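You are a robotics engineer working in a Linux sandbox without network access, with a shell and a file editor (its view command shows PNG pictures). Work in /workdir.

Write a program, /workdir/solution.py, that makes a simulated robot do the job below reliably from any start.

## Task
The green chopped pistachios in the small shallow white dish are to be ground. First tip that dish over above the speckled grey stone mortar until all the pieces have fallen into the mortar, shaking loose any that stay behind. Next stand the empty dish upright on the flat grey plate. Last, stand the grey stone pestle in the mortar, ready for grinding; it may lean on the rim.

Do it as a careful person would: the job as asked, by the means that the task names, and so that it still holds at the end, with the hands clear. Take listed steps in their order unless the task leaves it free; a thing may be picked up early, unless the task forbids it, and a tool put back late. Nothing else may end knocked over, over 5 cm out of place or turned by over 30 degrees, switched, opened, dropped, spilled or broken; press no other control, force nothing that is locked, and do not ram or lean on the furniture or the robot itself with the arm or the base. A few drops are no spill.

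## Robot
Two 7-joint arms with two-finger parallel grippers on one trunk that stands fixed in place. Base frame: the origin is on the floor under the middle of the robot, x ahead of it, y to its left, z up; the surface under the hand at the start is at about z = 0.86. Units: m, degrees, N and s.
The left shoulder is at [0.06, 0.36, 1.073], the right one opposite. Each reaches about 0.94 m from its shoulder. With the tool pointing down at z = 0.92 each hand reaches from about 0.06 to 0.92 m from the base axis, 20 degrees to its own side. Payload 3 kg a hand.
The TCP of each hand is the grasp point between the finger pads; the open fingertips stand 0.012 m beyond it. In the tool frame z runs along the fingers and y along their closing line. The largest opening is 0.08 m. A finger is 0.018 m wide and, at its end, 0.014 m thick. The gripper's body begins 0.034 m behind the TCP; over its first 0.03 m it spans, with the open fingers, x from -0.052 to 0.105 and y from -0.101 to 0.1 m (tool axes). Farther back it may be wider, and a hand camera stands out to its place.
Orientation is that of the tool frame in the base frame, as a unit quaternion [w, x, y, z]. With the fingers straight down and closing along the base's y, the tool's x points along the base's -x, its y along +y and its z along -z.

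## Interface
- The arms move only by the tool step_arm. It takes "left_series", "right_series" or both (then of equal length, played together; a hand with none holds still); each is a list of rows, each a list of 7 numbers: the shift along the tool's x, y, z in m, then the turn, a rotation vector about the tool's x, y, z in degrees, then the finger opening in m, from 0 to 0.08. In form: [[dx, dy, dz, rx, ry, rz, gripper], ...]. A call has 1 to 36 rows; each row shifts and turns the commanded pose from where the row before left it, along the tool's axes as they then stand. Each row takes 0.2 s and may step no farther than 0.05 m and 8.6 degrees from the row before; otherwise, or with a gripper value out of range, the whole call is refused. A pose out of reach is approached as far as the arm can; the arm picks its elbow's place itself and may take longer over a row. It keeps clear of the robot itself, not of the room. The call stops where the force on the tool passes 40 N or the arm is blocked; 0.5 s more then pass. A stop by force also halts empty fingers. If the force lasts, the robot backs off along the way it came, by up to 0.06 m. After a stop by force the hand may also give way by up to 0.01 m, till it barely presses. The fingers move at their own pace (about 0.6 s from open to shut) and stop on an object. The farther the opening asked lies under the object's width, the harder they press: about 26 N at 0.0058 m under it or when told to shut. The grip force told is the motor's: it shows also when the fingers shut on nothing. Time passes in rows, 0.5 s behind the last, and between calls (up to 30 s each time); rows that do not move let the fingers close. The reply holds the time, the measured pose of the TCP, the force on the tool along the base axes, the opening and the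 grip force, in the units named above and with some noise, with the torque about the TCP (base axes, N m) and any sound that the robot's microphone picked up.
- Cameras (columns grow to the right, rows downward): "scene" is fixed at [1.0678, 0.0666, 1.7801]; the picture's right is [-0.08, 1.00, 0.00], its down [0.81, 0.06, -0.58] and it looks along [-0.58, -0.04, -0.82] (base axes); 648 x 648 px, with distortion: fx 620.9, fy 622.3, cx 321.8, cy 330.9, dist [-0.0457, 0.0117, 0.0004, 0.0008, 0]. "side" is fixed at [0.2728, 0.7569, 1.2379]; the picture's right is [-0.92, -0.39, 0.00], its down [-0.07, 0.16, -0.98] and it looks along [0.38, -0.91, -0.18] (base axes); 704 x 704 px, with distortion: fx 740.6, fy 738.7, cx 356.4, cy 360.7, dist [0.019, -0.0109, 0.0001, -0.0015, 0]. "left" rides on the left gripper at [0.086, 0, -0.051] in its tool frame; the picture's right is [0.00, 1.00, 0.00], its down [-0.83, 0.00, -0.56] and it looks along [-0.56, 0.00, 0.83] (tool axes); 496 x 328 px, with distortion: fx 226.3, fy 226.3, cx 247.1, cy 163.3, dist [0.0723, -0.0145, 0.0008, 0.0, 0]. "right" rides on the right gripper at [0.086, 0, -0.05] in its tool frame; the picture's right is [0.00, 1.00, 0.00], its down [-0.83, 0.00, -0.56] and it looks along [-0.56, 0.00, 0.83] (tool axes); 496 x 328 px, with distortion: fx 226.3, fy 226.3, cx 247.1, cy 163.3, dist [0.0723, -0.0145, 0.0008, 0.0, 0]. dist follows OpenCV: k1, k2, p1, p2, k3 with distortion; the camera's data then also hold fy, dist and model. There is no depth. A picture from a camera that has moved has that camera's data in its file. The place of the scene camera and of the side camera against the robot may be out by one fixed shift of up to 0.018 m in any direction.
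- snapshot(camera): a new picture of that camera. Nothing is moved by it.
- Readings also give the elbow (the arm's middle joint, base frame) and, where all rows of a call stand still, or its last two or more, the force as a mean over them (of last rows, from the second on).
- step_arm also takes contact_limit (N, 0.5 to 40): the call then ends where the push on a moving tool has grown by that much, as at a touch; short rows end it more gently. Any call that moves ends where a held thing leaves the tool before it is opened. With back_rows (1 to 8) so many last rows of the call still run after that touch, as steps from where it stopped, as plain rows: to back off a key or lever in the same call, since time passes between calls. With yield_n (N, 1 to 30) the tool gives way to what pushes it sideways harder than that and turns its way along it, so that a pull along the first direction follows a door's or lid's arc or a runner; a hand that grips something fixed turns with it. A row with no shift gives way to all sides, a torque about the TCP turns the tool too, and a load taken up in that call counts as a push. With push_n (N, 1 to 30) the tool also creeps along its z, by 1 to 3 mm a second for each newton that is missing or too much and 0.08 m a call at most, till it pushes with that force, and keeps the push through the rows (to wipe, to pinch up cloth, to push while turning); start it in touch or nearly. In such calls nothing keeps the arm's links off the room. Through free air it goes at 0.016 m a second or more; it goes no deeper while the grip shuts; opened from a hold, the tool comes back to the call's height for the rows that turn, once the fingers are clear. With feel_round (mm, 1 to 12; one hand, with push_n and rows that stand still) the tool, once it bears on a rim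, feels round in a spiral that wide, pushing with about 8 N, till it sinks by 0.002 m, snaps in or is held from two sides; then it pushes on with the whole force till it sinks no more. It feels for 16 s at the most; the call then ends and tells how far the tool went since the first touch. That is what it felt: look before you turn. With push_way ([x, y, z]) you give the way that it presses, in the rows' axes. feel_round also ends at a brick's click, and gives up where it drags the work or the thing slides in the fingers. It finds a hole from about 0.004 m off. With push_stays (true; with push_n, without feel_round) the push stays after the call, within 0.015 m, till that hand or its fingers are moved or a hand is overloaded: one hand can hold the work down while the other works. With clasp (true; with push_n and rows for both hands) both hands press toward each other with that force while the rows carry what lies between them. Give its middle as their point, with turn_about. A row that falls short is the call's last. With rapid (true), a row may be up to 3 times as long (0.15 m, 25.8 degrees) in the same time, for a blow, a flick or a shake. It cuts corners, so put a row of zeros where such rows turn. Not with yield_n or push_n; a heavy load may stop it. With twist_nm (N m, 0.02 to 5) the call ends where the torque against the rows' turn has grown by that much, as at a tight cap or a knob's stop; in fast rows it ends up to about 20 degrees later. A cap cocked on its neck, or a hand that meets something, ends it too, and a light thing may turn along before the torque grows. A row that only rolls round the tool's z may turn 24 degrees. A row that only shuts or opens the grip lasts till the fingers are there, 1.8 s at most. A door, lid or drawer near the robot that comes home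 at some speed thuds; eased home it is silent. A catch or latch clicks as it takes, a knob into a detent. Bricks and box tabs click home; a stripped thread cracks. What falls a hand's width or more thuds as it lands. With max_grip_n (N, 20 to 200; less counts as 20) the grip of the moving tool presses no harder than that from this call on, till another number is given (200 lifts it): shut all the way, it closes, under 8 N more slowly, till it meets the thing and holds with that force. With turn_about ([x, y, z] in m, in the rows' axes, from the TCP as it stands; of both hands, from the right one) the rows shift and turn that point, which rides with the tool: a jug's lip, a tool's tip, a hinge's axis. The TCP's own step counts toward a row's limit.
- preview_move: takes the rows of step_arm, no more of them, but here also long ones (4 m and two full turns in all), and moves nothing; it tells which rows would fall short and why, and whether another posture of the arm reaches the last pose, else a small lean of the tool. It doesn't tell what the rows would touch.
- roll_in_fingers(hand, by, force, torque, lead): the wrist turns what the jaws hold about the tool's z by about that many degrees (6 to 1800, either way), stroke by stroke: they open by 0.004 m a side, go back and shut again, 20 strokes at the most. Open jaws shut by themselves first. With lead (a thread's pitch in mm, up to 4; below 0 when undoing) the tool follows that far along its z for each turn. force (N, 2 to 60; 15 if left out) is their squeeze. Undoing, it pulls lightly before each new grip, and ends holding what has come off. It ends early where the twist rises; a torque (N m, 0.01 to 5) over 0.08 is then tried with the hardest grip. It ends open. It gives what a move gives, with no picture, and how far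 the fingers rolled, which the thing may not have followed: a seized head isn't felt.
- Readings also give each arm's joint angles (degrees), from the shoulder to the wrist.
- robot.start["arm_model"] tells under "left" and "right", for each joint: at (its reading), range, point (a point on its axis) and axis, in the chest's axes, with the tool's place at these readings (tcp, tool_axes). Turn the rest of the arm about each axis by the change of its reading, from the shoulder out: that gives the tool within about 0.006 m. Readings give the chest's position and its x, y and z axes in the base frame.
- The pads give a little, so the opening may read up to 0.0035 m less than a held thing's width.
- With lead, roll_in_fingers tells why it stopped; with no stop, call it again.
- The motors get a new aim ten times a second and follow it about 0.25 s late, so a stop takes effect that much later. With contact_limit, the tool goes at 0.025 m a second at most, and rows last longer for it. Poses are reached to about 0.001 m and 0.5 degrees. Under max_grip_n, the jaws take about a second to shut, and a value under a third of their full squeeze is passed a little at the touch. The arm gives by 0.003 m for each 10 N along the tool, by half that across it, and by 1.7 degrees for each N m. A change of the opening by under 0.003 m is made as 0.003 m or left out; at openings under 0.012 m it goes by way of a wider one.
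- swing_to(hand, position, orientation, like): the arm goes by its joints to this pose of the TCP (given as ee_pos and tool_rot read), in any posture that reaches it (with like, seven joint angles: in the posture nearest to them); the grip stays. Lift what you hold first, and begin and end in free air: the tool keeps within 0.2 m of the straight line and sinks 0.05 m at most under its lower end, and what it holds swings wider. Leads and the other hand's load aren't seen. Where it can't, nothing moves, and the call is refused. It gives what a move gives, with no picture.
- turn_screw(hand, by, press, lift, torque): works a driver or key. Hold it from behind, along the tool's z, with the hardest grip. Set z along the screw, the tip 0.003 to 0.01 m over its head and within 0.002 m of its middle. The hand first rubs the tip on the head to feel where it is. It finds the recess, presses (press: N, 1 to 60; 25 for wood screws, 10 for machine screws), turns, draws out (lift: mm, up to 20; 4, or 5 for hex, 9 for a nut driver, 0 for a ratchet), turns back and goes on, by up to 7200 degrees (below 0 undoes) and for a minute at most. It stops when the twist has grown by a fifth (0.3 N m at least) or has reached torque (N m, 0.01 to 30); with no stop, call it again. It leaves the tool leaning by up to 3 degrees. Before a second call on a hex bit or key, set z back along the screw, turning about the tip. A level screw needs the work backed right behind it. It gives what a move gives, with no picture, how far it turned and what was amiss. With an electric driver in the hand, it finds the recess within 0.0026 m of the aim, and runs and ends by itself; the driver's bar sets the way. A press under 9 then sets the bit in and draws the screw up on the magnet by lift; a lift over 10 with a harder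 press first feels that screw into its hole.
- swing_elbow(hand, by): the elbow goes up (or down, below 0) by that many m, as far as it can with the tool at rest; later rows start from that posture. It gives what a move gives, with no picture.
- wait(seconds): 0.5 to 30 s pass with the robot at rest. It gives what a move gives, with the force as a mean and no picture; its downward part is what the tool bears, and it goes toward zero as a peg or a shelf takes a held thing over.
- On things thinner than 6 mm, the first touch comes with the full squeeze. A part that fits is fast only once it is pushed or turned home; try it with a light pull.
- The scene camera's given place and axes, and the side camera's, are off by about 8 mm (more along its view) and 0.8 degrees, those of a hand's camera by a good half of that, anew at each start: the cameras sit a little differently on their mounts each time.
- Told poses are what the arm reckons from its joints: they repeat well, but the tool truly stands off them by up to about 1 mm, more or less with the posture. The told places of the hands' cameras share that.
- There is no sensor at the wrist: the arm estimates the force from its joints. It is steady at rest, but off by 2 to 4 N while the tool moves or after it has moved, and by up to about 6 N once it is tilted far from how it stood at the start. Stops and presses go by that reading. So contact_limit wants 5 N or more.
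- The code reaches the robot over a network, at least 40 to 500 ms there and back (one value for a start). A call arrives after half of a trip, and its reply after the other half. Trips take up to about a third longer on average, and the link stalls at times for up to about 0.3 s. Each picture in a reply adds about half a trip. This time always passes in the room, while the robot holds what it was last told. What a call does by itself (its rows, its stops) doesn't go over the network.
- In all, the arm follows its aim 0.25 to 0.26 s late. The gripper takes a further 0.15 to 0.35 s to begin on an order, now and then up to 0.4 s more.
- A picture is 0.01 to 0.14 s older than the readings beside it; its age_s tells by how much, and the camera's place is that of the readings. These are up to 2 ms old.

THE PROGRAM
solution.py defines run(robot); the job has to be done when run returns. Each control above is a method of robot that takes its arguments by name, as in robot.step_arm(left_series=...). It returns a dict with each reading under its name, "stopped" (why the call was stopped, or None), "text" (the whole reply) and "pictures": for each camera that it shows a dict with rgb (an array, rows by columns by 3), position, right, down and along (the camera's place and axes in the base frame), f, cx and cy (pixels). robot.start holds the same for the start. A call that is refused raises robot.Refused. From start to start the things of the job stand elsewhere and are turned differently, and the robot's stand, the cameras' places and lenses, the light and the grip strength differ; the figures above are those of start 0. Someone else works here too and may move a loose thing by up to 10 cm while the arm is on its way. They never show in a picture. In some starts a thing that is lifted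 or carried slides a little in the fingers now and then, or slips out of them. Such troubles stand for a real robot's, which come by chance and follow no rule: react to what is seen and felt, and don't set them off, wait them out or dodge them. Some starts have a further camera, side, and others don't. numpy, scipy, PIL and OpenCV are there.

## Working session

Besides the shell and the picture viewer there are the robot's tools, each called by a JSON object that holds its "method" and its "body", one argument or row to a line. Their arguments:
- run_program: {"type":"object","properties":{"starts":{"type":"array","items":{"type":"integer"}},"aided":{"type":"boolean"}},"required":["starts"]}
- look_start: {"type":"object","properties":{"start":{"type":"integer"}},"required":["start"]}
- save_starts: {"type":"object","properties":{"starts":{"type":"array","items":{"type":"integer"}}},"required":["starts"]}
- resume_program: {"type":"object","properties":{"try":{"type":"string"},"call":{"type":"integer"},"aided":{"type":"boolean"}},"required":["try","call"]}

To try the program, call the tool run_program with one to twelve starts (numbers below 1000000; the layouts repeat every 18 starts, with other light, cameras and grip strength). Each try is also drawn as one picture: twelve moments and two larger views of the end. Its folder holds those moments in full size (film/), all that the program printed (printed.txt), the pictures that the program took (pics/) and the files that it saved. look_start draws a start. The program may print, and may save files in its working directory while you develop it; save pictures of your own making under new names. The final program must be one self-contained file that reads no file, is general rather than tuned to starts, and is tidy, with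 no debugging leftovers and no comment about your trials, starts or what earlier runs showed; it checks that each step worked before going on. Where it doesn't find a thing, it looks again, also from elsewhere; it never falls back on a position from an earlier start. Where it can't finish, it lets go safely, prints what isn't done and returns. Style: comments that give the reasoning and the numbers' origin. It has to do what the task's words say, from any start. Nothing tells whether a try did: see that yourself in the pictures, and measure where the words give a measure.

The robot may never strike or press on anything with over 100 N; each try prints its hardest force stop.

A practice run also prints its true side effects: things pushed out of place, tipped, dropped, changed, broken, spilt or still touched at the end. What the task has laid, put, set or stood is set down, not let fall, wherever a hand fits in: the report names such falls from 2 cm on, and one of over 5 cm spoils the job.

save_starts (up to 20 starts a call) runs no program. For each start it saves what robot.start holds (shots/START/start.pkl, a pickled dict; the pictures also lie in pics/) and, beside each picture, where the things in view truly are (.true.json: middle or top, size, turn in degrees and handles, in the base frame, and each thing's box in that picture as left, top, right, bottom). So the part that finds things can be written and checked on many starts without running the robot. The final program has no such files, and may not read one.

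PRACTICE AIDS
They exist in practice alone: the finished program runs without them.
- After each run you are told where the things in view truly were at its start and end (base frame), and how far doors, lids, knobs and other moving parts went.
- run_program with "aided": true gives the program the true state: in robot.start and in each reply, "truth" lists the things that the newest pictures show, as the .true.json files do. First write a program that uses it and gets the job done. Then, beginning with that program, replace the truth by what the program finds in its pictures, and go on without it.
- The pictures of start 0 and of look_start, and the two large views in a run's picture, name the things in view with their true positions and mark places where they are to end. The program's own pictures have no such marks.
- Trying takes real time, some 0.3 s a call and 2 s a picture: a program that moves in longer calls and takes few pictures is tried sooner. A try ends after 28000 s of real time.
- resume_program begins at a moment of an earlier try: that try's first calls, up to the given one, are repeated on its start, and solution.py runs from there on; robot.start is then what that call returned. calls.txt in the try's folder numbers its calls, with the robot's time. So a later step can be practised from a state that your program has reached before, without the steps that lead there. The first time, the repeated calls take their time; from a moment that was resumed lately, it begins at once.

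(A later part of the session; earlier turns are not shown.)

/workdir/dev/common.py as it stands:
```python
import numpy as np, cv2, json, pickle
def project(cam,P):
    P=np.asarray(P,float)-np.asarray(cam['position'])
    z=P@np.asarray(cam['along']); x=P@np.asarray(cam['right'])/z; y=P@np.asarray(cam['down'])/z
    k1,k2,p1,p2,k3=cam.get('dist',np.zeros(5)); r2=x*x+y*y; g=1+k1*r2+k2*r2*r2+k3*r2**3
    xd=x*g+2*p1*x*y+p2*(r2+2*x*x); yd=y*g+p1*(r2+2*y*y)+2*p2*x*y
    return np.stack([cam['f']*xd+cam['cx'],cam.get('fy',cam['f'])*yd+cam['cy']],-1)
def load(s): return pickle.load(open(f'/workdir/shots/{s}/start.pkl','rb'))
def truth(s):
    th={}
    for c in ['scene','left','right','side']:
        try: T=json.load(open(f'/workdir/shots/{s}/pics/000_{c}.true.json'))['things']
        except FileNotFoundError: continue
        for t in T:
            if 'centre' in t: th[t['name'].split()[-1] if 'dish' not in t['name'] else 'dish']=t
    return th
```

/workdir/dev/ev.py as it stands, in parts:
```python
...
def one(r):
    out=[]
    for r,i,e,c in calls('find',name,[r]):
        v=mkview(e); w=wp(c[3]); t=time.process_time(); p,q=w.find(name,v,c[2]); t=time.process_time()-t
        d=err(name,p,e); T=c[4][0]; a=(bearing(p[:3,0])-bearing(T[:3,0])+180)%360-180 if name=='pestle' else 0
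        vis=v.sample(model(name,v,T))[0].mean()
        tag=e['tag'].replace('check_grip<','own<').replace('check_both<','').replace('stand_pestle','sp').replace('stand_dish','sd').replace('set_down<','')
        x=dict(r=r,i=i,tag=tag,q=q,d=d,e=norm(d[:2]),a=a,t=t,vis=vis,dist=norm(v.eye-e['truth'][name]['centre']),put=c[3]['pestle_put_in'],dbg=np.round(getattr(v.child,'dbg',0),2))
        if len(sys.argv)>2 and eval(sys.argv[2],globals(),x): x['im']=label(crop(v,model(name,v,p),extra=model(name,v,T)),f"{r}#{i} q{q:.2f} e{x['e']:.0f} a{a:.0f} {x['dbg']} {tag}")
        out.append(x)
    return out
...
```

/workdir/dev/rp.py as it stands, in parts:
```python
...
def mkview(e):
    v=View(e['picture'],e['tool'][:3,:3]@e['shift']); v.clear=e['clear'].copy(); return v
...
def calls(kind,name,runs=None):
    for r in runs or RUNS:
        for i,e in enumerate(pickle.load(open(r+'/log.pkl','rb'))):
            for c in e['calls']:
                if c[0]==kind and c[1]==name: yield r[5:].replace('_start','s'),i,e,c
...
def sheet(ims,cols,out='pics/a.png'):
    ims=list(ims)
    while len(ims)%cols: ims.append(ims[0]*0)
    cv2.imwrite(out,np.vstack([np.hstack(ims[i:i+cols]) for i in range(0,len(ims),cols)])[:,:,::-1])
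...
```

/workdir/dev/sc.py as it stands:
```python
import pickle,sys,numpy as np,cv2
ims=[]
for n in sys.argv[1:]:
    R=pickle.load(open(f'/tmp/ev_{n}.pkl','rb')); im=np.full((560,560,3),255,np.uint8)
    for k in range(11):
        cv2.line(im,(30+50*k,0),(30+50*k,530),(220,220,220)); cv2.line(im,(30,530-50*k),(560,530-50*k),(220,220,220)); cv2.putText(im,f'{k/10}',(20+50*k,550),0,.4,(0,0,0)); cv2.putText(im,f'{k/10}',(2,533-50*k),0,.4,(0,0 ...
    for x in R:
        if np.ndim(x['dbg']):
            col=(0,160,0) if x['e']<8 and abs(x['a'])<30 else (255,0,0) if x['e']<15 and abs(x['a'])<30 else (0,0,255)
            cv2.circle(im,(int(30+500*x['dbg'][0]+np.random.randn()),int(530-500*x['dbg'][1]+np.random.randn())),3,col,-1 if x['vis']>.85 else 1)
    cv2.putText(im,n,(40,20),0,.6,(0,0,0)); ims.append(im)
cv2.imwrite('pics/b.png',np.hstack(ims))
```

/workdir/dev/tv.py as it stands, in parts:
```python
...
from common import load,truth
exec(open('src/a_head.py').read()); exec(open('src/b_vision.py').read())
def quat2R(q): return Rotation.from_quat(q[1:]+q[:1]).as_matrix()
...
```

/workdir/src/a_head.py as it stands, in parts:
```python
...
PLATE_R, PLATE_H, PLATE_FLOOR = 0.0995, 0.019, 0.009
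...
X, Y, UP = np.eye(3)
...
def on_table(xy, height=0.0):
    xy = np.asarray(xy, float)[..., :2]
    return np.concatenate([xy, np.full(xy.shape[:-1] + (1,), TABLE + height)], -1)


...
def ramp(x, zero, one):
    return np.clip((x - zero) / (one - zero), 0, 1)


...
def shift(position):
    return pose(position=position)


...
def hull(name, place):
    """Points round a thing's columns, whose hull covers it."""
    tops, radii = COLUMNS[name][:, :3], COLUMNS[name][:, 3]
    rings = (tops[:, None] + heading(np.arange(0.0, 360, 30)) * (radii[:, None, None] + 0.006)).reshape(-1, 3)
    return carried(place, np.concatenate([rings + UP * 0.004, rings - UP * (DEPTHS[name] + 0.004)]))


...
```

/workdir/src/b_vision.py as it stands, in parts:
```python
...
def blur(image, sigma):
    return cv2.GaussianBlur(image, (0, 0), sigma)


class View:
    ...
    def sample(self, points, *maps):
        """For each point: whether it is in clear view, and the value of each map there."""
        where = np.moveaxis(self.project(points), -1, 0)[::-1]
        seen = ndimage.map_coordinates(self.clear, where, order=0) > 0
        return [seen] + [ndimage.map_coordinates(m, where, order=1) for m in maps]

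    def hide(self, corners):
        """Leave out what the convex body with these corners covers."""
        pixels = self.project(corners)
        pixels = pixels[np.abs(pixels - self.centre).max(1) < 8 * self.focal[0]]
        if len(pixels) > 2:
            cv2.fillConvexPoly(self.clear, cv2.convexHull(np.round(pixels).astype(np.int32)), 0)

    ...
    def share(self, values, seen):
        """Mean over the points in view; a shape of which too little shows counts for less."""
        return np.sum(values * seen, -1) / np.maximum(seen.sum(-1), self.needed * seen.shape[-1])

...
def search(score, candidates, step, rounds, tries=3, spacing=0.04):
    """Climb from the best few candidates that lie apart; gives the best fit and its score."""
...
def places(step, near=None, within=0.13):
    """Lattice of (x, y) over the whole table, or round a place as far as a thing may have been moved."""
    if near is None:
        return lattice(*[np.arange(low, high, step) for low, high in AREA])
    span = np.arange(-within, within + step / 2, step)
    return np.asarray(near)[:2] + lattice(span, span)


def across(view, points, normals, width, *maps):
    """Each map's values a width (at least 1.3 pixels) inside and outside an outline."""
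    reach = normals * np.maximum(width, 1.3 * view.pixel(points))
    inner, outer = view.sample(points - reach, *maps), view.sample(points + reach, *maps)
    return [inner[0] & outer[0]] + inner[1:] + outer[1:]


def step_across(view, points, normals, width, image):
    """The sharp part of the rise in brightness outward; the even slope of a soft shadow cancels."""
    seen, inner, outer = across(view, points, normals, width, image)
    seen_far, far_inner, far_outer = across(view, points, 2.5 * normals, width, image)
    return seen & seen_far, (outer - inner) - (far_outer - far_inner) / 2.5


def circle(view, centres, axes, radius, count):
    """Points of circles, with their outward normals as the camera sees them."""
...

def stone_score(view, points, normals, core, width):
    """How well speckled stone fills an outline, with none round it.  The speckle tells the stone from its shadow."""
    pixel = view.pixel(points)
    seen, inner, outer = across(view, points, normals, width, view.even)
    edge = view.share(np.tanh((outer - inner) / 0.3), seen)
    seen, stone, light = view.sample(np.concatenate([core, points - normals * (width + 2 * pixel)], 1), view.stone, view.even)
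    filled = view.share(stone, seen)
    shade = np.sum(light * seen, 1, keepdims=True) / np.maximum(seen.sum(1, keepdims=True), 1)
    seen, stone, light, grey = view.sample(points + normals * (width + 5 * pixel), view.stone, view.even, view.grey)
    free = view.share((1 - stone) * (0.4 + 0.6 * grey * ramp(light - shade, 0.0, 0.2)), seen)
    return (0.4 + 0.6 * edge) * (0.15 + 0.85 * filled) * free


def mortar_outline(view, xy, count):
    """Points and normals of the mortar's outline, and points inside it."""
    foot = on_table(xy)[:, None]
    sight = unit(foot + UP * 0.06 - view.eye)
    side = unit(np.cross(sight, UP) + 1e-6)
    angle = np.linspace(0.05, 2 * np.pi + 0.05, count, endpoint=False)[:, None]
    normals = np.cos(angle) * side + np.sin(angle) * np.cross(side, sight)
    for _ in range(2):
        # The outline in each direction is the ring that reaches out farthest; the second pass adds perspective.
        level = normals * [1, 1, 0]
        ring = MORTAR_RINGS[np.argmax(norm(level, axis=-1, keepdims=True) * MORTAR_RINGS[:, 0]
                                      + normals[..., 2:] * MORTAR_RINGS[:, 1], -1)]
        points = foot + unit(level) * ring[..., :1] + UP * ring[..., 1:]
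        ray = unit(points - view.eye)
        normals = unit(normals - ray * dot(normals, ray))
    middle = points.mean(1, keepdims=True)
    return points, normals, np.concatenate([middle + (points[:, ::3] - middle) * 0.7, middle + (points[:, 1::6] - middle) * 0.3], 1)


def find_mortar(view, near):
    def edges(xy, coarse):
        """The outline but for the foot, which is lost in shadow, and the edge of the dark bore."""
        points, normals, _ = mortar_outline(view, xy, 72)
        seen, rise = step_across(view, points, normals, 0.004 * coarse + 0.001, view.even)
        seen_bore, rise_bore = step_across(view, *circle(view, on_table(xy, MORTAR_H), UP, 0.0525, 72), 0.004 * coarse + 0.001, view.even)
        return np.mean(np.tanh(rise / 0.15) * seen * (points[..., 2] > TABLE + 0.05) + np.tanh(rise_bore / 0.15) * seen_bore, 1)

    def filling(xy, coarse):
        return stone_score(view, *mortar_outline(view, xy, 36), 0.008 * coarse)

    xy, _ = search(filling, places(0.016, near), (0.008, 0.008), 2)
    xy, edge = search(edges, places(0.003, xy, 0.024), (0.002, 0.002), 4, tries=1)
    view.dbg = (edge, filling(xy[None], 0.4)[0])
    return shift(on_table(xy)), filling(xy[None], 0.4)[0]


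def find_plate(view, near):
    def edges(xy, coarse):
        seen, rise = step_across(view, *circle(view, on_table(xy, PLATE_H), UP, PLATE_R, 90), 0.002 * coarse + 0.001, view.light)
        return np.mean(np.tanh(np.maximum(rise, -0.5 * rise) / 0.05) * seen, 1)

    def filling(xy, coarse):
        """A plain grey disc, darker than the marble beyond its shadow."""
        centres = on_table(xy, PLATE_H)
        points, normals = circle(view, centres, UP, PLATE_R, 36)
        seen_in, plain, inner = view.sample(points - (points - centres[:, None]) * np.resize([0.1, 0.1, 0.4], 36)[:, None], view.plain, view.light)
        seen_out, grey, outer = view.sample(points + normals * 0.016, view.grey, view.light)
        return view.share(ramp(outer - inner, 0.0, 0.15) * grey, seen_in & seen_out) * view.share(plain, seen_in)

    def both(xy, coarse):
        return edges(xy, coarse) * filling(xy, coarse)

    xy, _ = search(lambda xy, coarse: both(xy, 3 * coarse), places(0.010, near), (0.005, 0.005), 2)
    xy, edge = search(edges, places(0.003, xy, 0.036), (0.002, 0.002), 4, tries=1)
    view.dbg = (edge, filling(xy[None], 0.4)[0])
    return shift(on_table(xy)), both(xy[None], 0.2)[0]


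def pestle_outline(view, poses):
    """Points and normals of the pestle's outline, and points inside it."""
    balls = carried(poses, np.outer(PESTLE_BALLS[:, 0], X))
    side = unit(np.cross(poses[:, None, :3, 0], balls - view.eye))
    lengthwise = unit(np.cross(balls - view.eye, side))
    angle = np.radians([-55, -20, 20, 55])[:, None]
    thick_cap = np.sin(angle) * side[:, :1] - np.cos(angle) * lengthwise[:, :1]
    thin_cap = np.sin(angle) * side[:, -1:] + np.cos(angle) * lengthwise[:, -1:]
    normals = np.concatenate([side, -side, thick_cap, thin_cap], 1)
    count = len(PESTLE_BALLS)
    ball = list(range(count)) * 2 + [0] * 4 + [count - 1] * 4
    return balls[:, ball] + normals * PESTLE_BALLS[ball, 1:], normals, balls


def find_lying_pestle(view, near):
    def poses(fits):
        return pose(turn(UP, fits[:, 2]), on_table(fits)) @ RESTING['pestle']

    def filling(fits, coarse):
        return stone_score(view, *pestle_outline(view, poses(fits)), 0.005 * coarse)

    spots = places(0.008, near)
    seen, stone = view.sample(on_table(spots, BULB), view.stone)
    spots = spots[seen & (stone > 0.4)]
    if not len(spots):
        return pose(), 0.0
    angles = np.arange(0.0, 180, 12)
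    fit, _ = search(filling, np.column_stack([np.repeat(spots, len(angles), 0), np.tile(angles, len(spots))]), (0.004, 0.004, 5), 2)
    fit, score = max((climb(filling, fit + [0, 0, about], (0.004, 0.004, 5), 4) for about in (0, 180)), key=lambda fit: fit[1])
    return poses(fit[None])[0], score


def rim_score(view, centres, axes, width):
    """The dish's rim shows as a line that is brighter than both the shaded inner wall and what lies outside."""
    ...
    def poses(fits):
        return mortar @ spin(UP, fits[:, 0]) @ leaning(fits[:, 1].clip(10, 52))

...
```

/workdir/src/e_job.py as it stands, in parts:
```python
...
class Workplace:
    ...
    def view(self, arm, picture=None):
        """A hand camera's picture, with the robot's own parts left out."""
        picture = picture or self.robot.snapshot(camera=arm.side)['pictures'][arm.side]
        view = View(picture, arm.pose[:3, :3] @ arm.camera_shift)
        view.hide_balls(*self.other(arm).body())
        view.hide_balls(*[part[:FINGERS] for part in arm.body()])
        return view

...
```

View /workdir/pics/b.png

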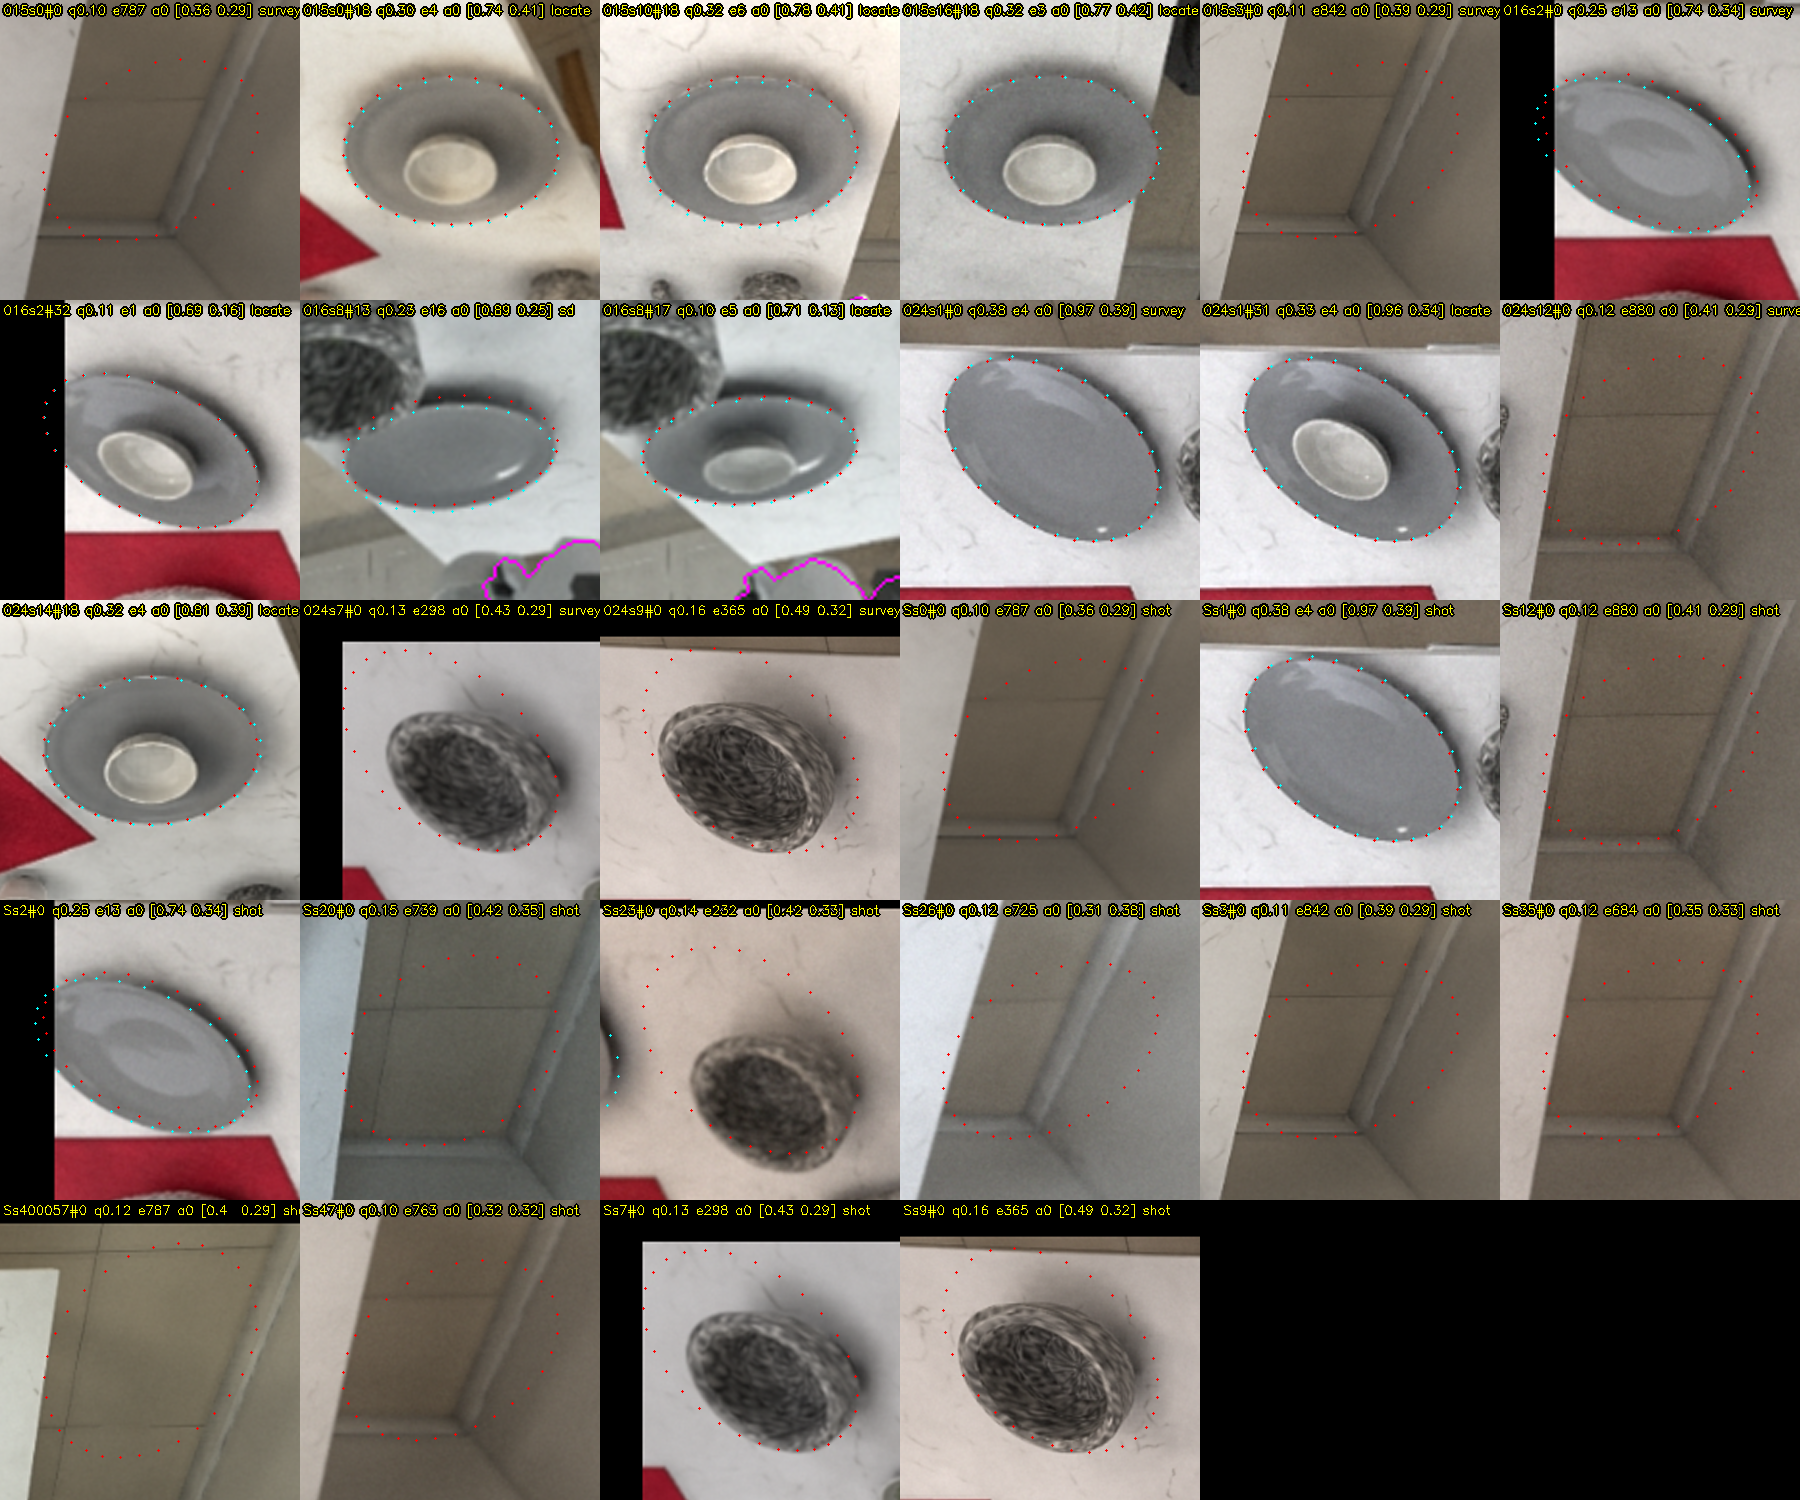

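View /workdir/pics/a.png

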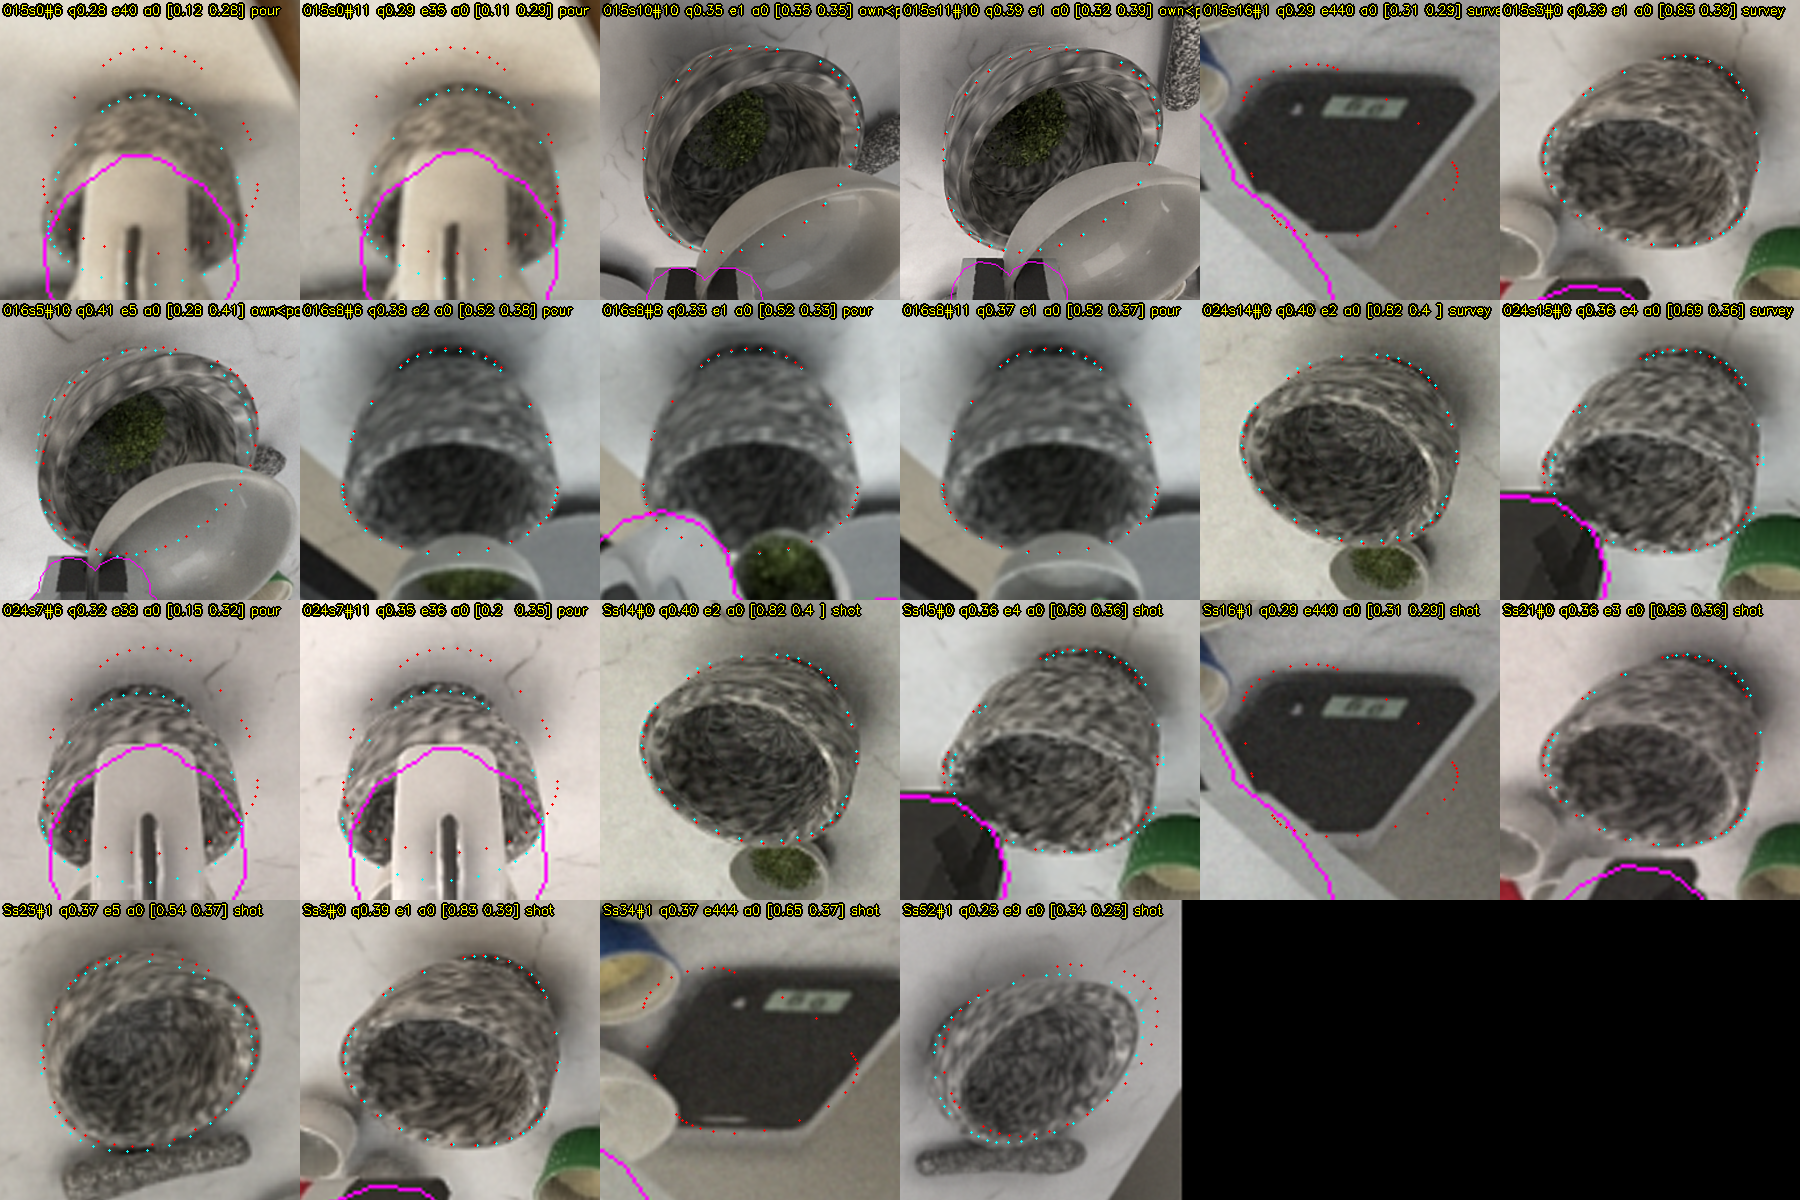

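```bash
cd /workdir && python3 - <<'E'
s=open('src/b_vision.py').read()
a=s.index('def stone_score('); b=s.index('def mortar_outline(')
s=s[:a]+'''def stone_score(view, points, normals, core, width):
    """How well speckled stone fills an outline, with none round it.  The speckle tells the stone from its shadow."""
    pixel = view.pixel(points)
    seen, inner, outer = across(view, points, normals, width, view.even)
    edge = view.share(np.tanh((outer - inner) / 0.3), seen)
    seen, stone, light = view.sample(core, view.stone, view.even)
    filled = view.share(stone, seen)
    shade = np.sum(light * seen, 1, keepdims=True) / np.maximum(seen.sum(1, keepdims=True), 1)
    seen, stone, light, grey = view.sample(points + normals * (width + 5 * pixel), view.stone, view.even, view.grey)
    free = view.share((1 - stone) * (0.4 + 0.6 * grey * ramp(light - shade, 0.0, 0.2)), seen)
    view.parts = (edge[0], filled[0], free[0])
    return (0.4 + 0.6 * edge) * filled * free


'''+s[b:]
s=s.replace("np.concatenate([middle + (points[:, ::3] - middle) * 0.7, middle + (points[:, 1::6] - middle) * 0.3], 1)","middle + (points - middle) * np.resize([0.8, 0.6, 0.8, 0.3], count)[:, None]")
s=s.replace("""    view.dbg = (edge, filling(xy[None], 0.4)[0])
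    return shift(on_table(xy)), filling(xy[None], 0.4)[0]""","""    q = filling(xy[None], 0.4)[0]; view.dbg = (edge, q, *view.parts)
    return shift(on_table(xy)), q""")
a=s.index('def find_plate('); b=s.index('def pestle_outline(')
s=s[:a]+'''def find_plate(view, near):
    def edges(xy, coarse):
        """Toward the camera the plate's shadow may be darker than the plate."""
        points, normals = circle(view, on_table(xy, PLATE_H), UP, PLATE_R, 90)
        seen, rise = step_across(view, points, normals, 0.002 * coarse + 0.001, view.light)
        return view.share(np.tanh(np.where(normals[..., 2] < -0.3, np.abs(rise) / 2, rise) / 0.06), seen)

    def filling(xy, coarse):
        """An evenly grey disc, darker than the marble beyond its shadow."""
        centres = on_table(xy, PLATE_H)
        points, normals = circle(view, centres, UP, PLATE_R, 36)
        seen, grey, inner = view.sample(points - (points - centres[:, None]) * np.resize([0.1, 0.1, 0.4], 36)[:, None], view.grey, view.light)
        shade = np.sum(inner * seen, 1, keepdims=True) / np.maximum(seen.sum(1, keepdims=True), 1)
        even = view.share(ramp(np.abs(inner - shade), 0.35, 0.15) * grey, seen)
        seen, grey, outer = view.sample(points + normals * 0.016, view.grey, view.light)
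        darker = view.share(ramp(outer - shade, 0.1, 0.25) * grey, seen)
        view.parts = (even[0], darker[0])
        return even * darker

    xy, _ = search(filling, places(0.012, near), (0.006, 0.006), 1)
    xy, edge = search(edges, places(0.003, xy, 0.036), (0.002, 0.002), 4, tries=1)
    q = filling(xy[None], 0.4)[0]; view.dbg = (edge, q, *view.parts)
    return shift(on_table(xy)), q * edge


'''+s[b:]
s=s.replace("""    return poses(fit[None])[0], score


def rim_score""","""    filling(fit[None], 0.2); view.dbg = (view.parts[0], score, *view.parts)
    return poses(fit[None])[0], score


def rim_score""")
open('src/b_vision.py','w').write(s)
s=open('dev/ev.py').read()
s=s.replace("""    for r,i,e,c in calls('find',name,[r]):
        v=mkview(e);""","""    for (r,i,e,c),neg in itertools.product(calls('find',name,[r]),range(1+int(os.environ.get('NEG',0)))):
        if name=='pestle' and bool(c[3]['pestle_put_in'])!=bool(os.environ.get('PUT')): continue
        v=mkview(e); neg and v.hide(hull(name,c[4][0])); e=dict(e,tag='NEG') if neg else e;""")
open('dev/ev.py','w').write(s)
s=open('dev/sc.py').read().replace("for n in sys.argv[1:]:","for n in sys.argv[1:]:\n    n,A,B=(n+':0:1').split(':')[:3]; A=int(A); B=int(B)").replace("x['dbg'][0]","x['dbg'][A]").replace("x['dbg'][1]","x['dbg'][B]").replace("(im,n,","(im,f'{n} {A} {B}',").replace("x['vis']>.85","x['vis']>.85 and x['tag']!='NEG'")
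s=s.replace("cv2.imwrite('pics/b.png',np.hstack(ims))","ims+=[ims[0]*0]*(-len(ims)%3 if len(ims)>3 else 0); cv2.imwrite('pics/b.png',np.vstack([np.hstack(ims[i:i+3]) for i in range(0,len(ims),3)]))")
open('dev/sc.py','w').write(s)
E
export OMP_NUM_THREADS=1 NEG=1; for n in plate mortar pestle; do python3 dev/ev.py $n "e>6 and vis>.7 and tag!='NEG'"; done; python3 dev/sc.py mortar:0:1 plate:0:1 pestle:0:1 mortar:3:4 plate:2:3 pestle:3:4
```

```text
NEG                    good 0 q e | bad 294 (vis 0) q[0.3  0.3  0.31] cpu 0.2
locate                 good 60 q[0.08 0.4  0.67] e[ 3.2  7.4 12.7] | bad 10 (vis 0) q[0.05 0.08 0.16] cpu 0.1
own<sd                 good 35 q[0.13 0.17 0.42] e[2.3 3.9 4.6] | bad 1 (vis 0) q[0.] cpu 0.1
sd                     good 36 q[0.29 0.36 0.58] e[4.4 7.4 9.3] | bad 0 (vis 0) q[] cpu 0.1
shot                   good 62 q[0.12 0.28 0.6 ] e[ 4.3  7.5 14.5] | bad 54 (vis 0) q[0.3  0.3  0.31] cpu 0.2
survey                 good 22 q[0.15 0.27 0.59] e[ 4.   7.4 14.5] | bad 14 (vis 0) q[0.25 0.26 0.3 ] cpu 0.2
36 shown
NEG                    good 0 q e | bad 336 (vis 0) q[0.29 0.31 0.33] cpu 0.3
own<pour               good 42 q[0.04 0.14 0.49] e[2.3 4.6 8.6] | bad 12 (vis 1) q[0.15 0.18 0.2 ] cpu 0.1
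own<sp                 good 21 q[0.16 0.32 0.53] e[1.3 5.2 6.6] | bad 7 (vis 0) q[0.11 0.15 0.2 ] cpu 0.1
pour                   good 42 q[0.33 0.47 0.59] e[4.  6.7 8.4] | bad 12 (vis 0) q[0.38 0.38 0.38] cpu 0.1
shot                   good 114 q[0.18 0.44 0.62] e[3.1 5.4 7.8] | bad 2 (vis 0) q[0.29 0.31] cpu 0.3
sp                     good 46 q[0.27 0.45 0.58] e[ 3.5  7.5 10.2] | bad 2 (vis 0) q[0.08 0.09] cpu 0.1
survey                 good 35 q[0.36 0.48 0.62] e[3.1 4.9 7.4] | bad 1 (vis 0) q[0.29] cpu 0.3
28 shown
NEG                    good 0 q e | bad 250 (vis 0) q[0.59 0.62 0.64] cpu 0.9
locate                 good 15 q[0.54 0.55 0.61] e[3.1 4.2 9.1] [1.7 5.8]| bad 9 (vis 9) q[0.77 0.8  0.8 ] cpu 0.3
shot                   good 95 q[0.44 0.54 0.65] e[ 5.4 11.5 14.8] [0.9 3.2]| bad 21 (vis 4) q[0.81 0.81 0.83] cpu 1.0
survey                 good 28 q[0.48 0.53 0.63] e[ 5.2  9.6 14.8] [1.1 2.3]| bad 8 (vis 1) q[0.63 0.68 0.83] cpu 1.1
take<slide_pestle<sp   good 9 q[0.5  0.5  0.55] e[2.2 5.  6. ] [0.9 4.1]| bad 1 (vis 0) q[0.59] cpu 0.1
take<sp                good 58 q[0.43 0.49 0.58] e[ 4.6  8.1 11.8] [1.4 5.7]| bad 6 (vis 4) q[0.54 0.55 0.55] cpu 0.1
84 shown
```

View /workdir/pics/b.png

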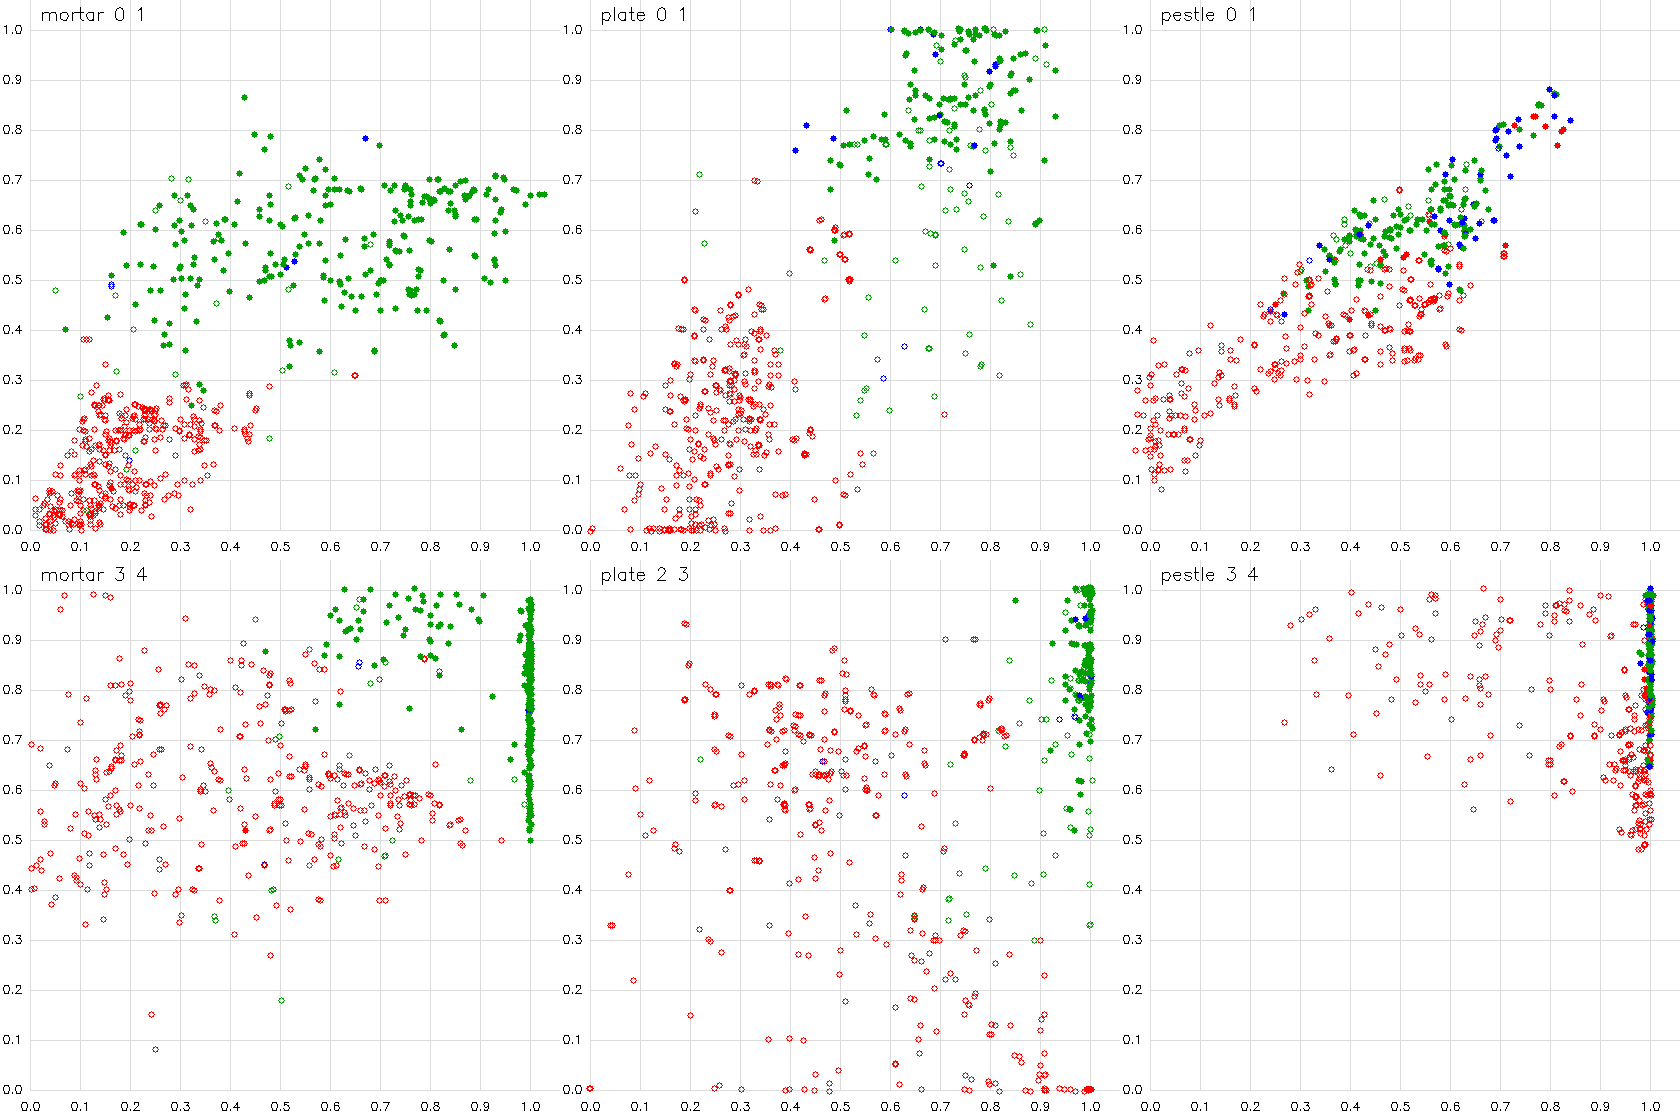

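```bash
cd /workdir && export OMP_NUM_THREADS=1 NEG=1; python3 dev/ev.py pestle "(tag=='NEG' and q>.52 and r[0]=='S' and int(r[2:])%3==0) or (tag!='NEG' and vis>.7 and (e>10 or abs(a)>5) and r[0]!='S')" | tail -1
```

```text
36 shown
```

View /workdir/pics/a.png

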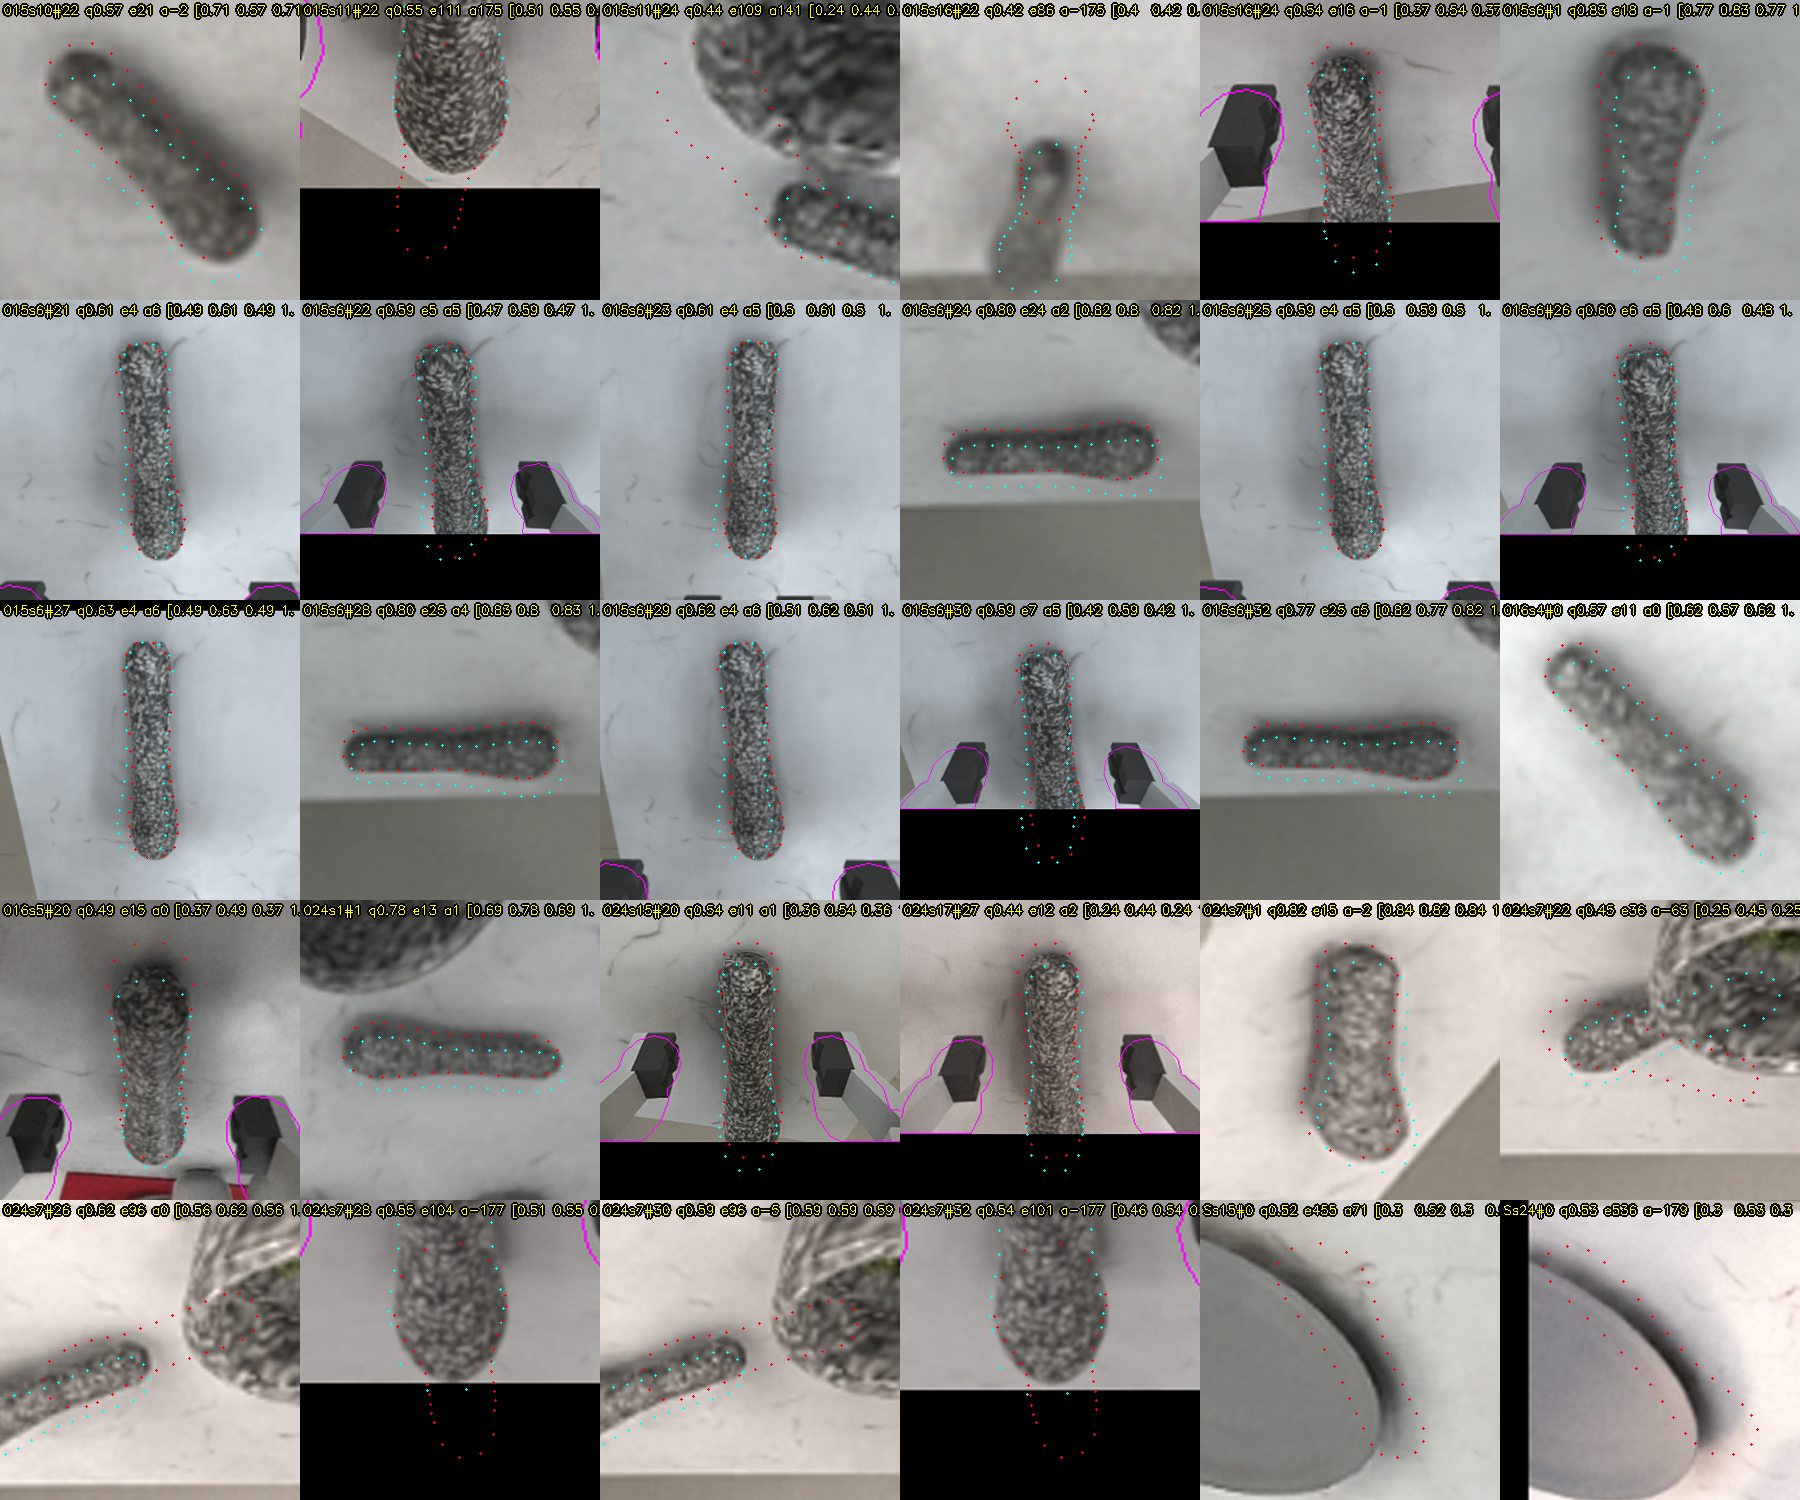

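```bash
cd /workdir && cat > dev/tx.py <<'E'
exec(open('dev/rp.py').read())
def ent(r,i): return pickle.load(open(f'runs/{r}/log.pkl','rb'))[i]
def tensor(img,s):
    gx, gy = cv2.Sobel(img, -1, 1, 0) / 8, cv2.Sobel(img, -1, 0, 1) / 8
    xx, yy, xy = blur(gx * gx, s), blur(gy * gy, s), blur(gx * gy, s); h=np.hypot((xx - yy) / 2, xy)
    return np.sqrt(np.maximum((xx + yy) / 2 - h, 0)),np.sqrt((xx+yy)/2+h)
rows=[]
for r,i in (('015_start6',24),('024_start15',20),('S_start15',0),('015_start10',10),('S_start34',1),('015_start16',22)):
    v=mkview(ent(r,i)); w,s=tensor(v.light,1.5)
    l=blur(v.raw,.7); k=np.ones((5,5),np.uint8)
    top=cv2.morphologyEx(l,cv2.MORPH_TOPHAT,k); bot=cv2.morphologyEx(l,cv2.MORPH_BLACKHAT,k)
    m=np.minimum(blur(top,1.5),blur(bot,1.5))
    med=blur(np.abs(l-cv2.medianBlur(l,5)),1.5)
    f=lambda a,lo,hi: cv2.applyColorMap((255*ramp(np.log(a+1e-5),np.log(lo),np.log(hi))).astype(np.uint8),cv2.COLORMAP_TURBO)[...,::-1]
    rows+= [v.rgb.astype(np.uint8),f(w,.002,.04),f(w*ramp(w/s,.1,.5),.002,.04),f(m,.003,.06)]
sheet(rows,4)
E
python3 dev/tx.py
```

```text
(no output)
```

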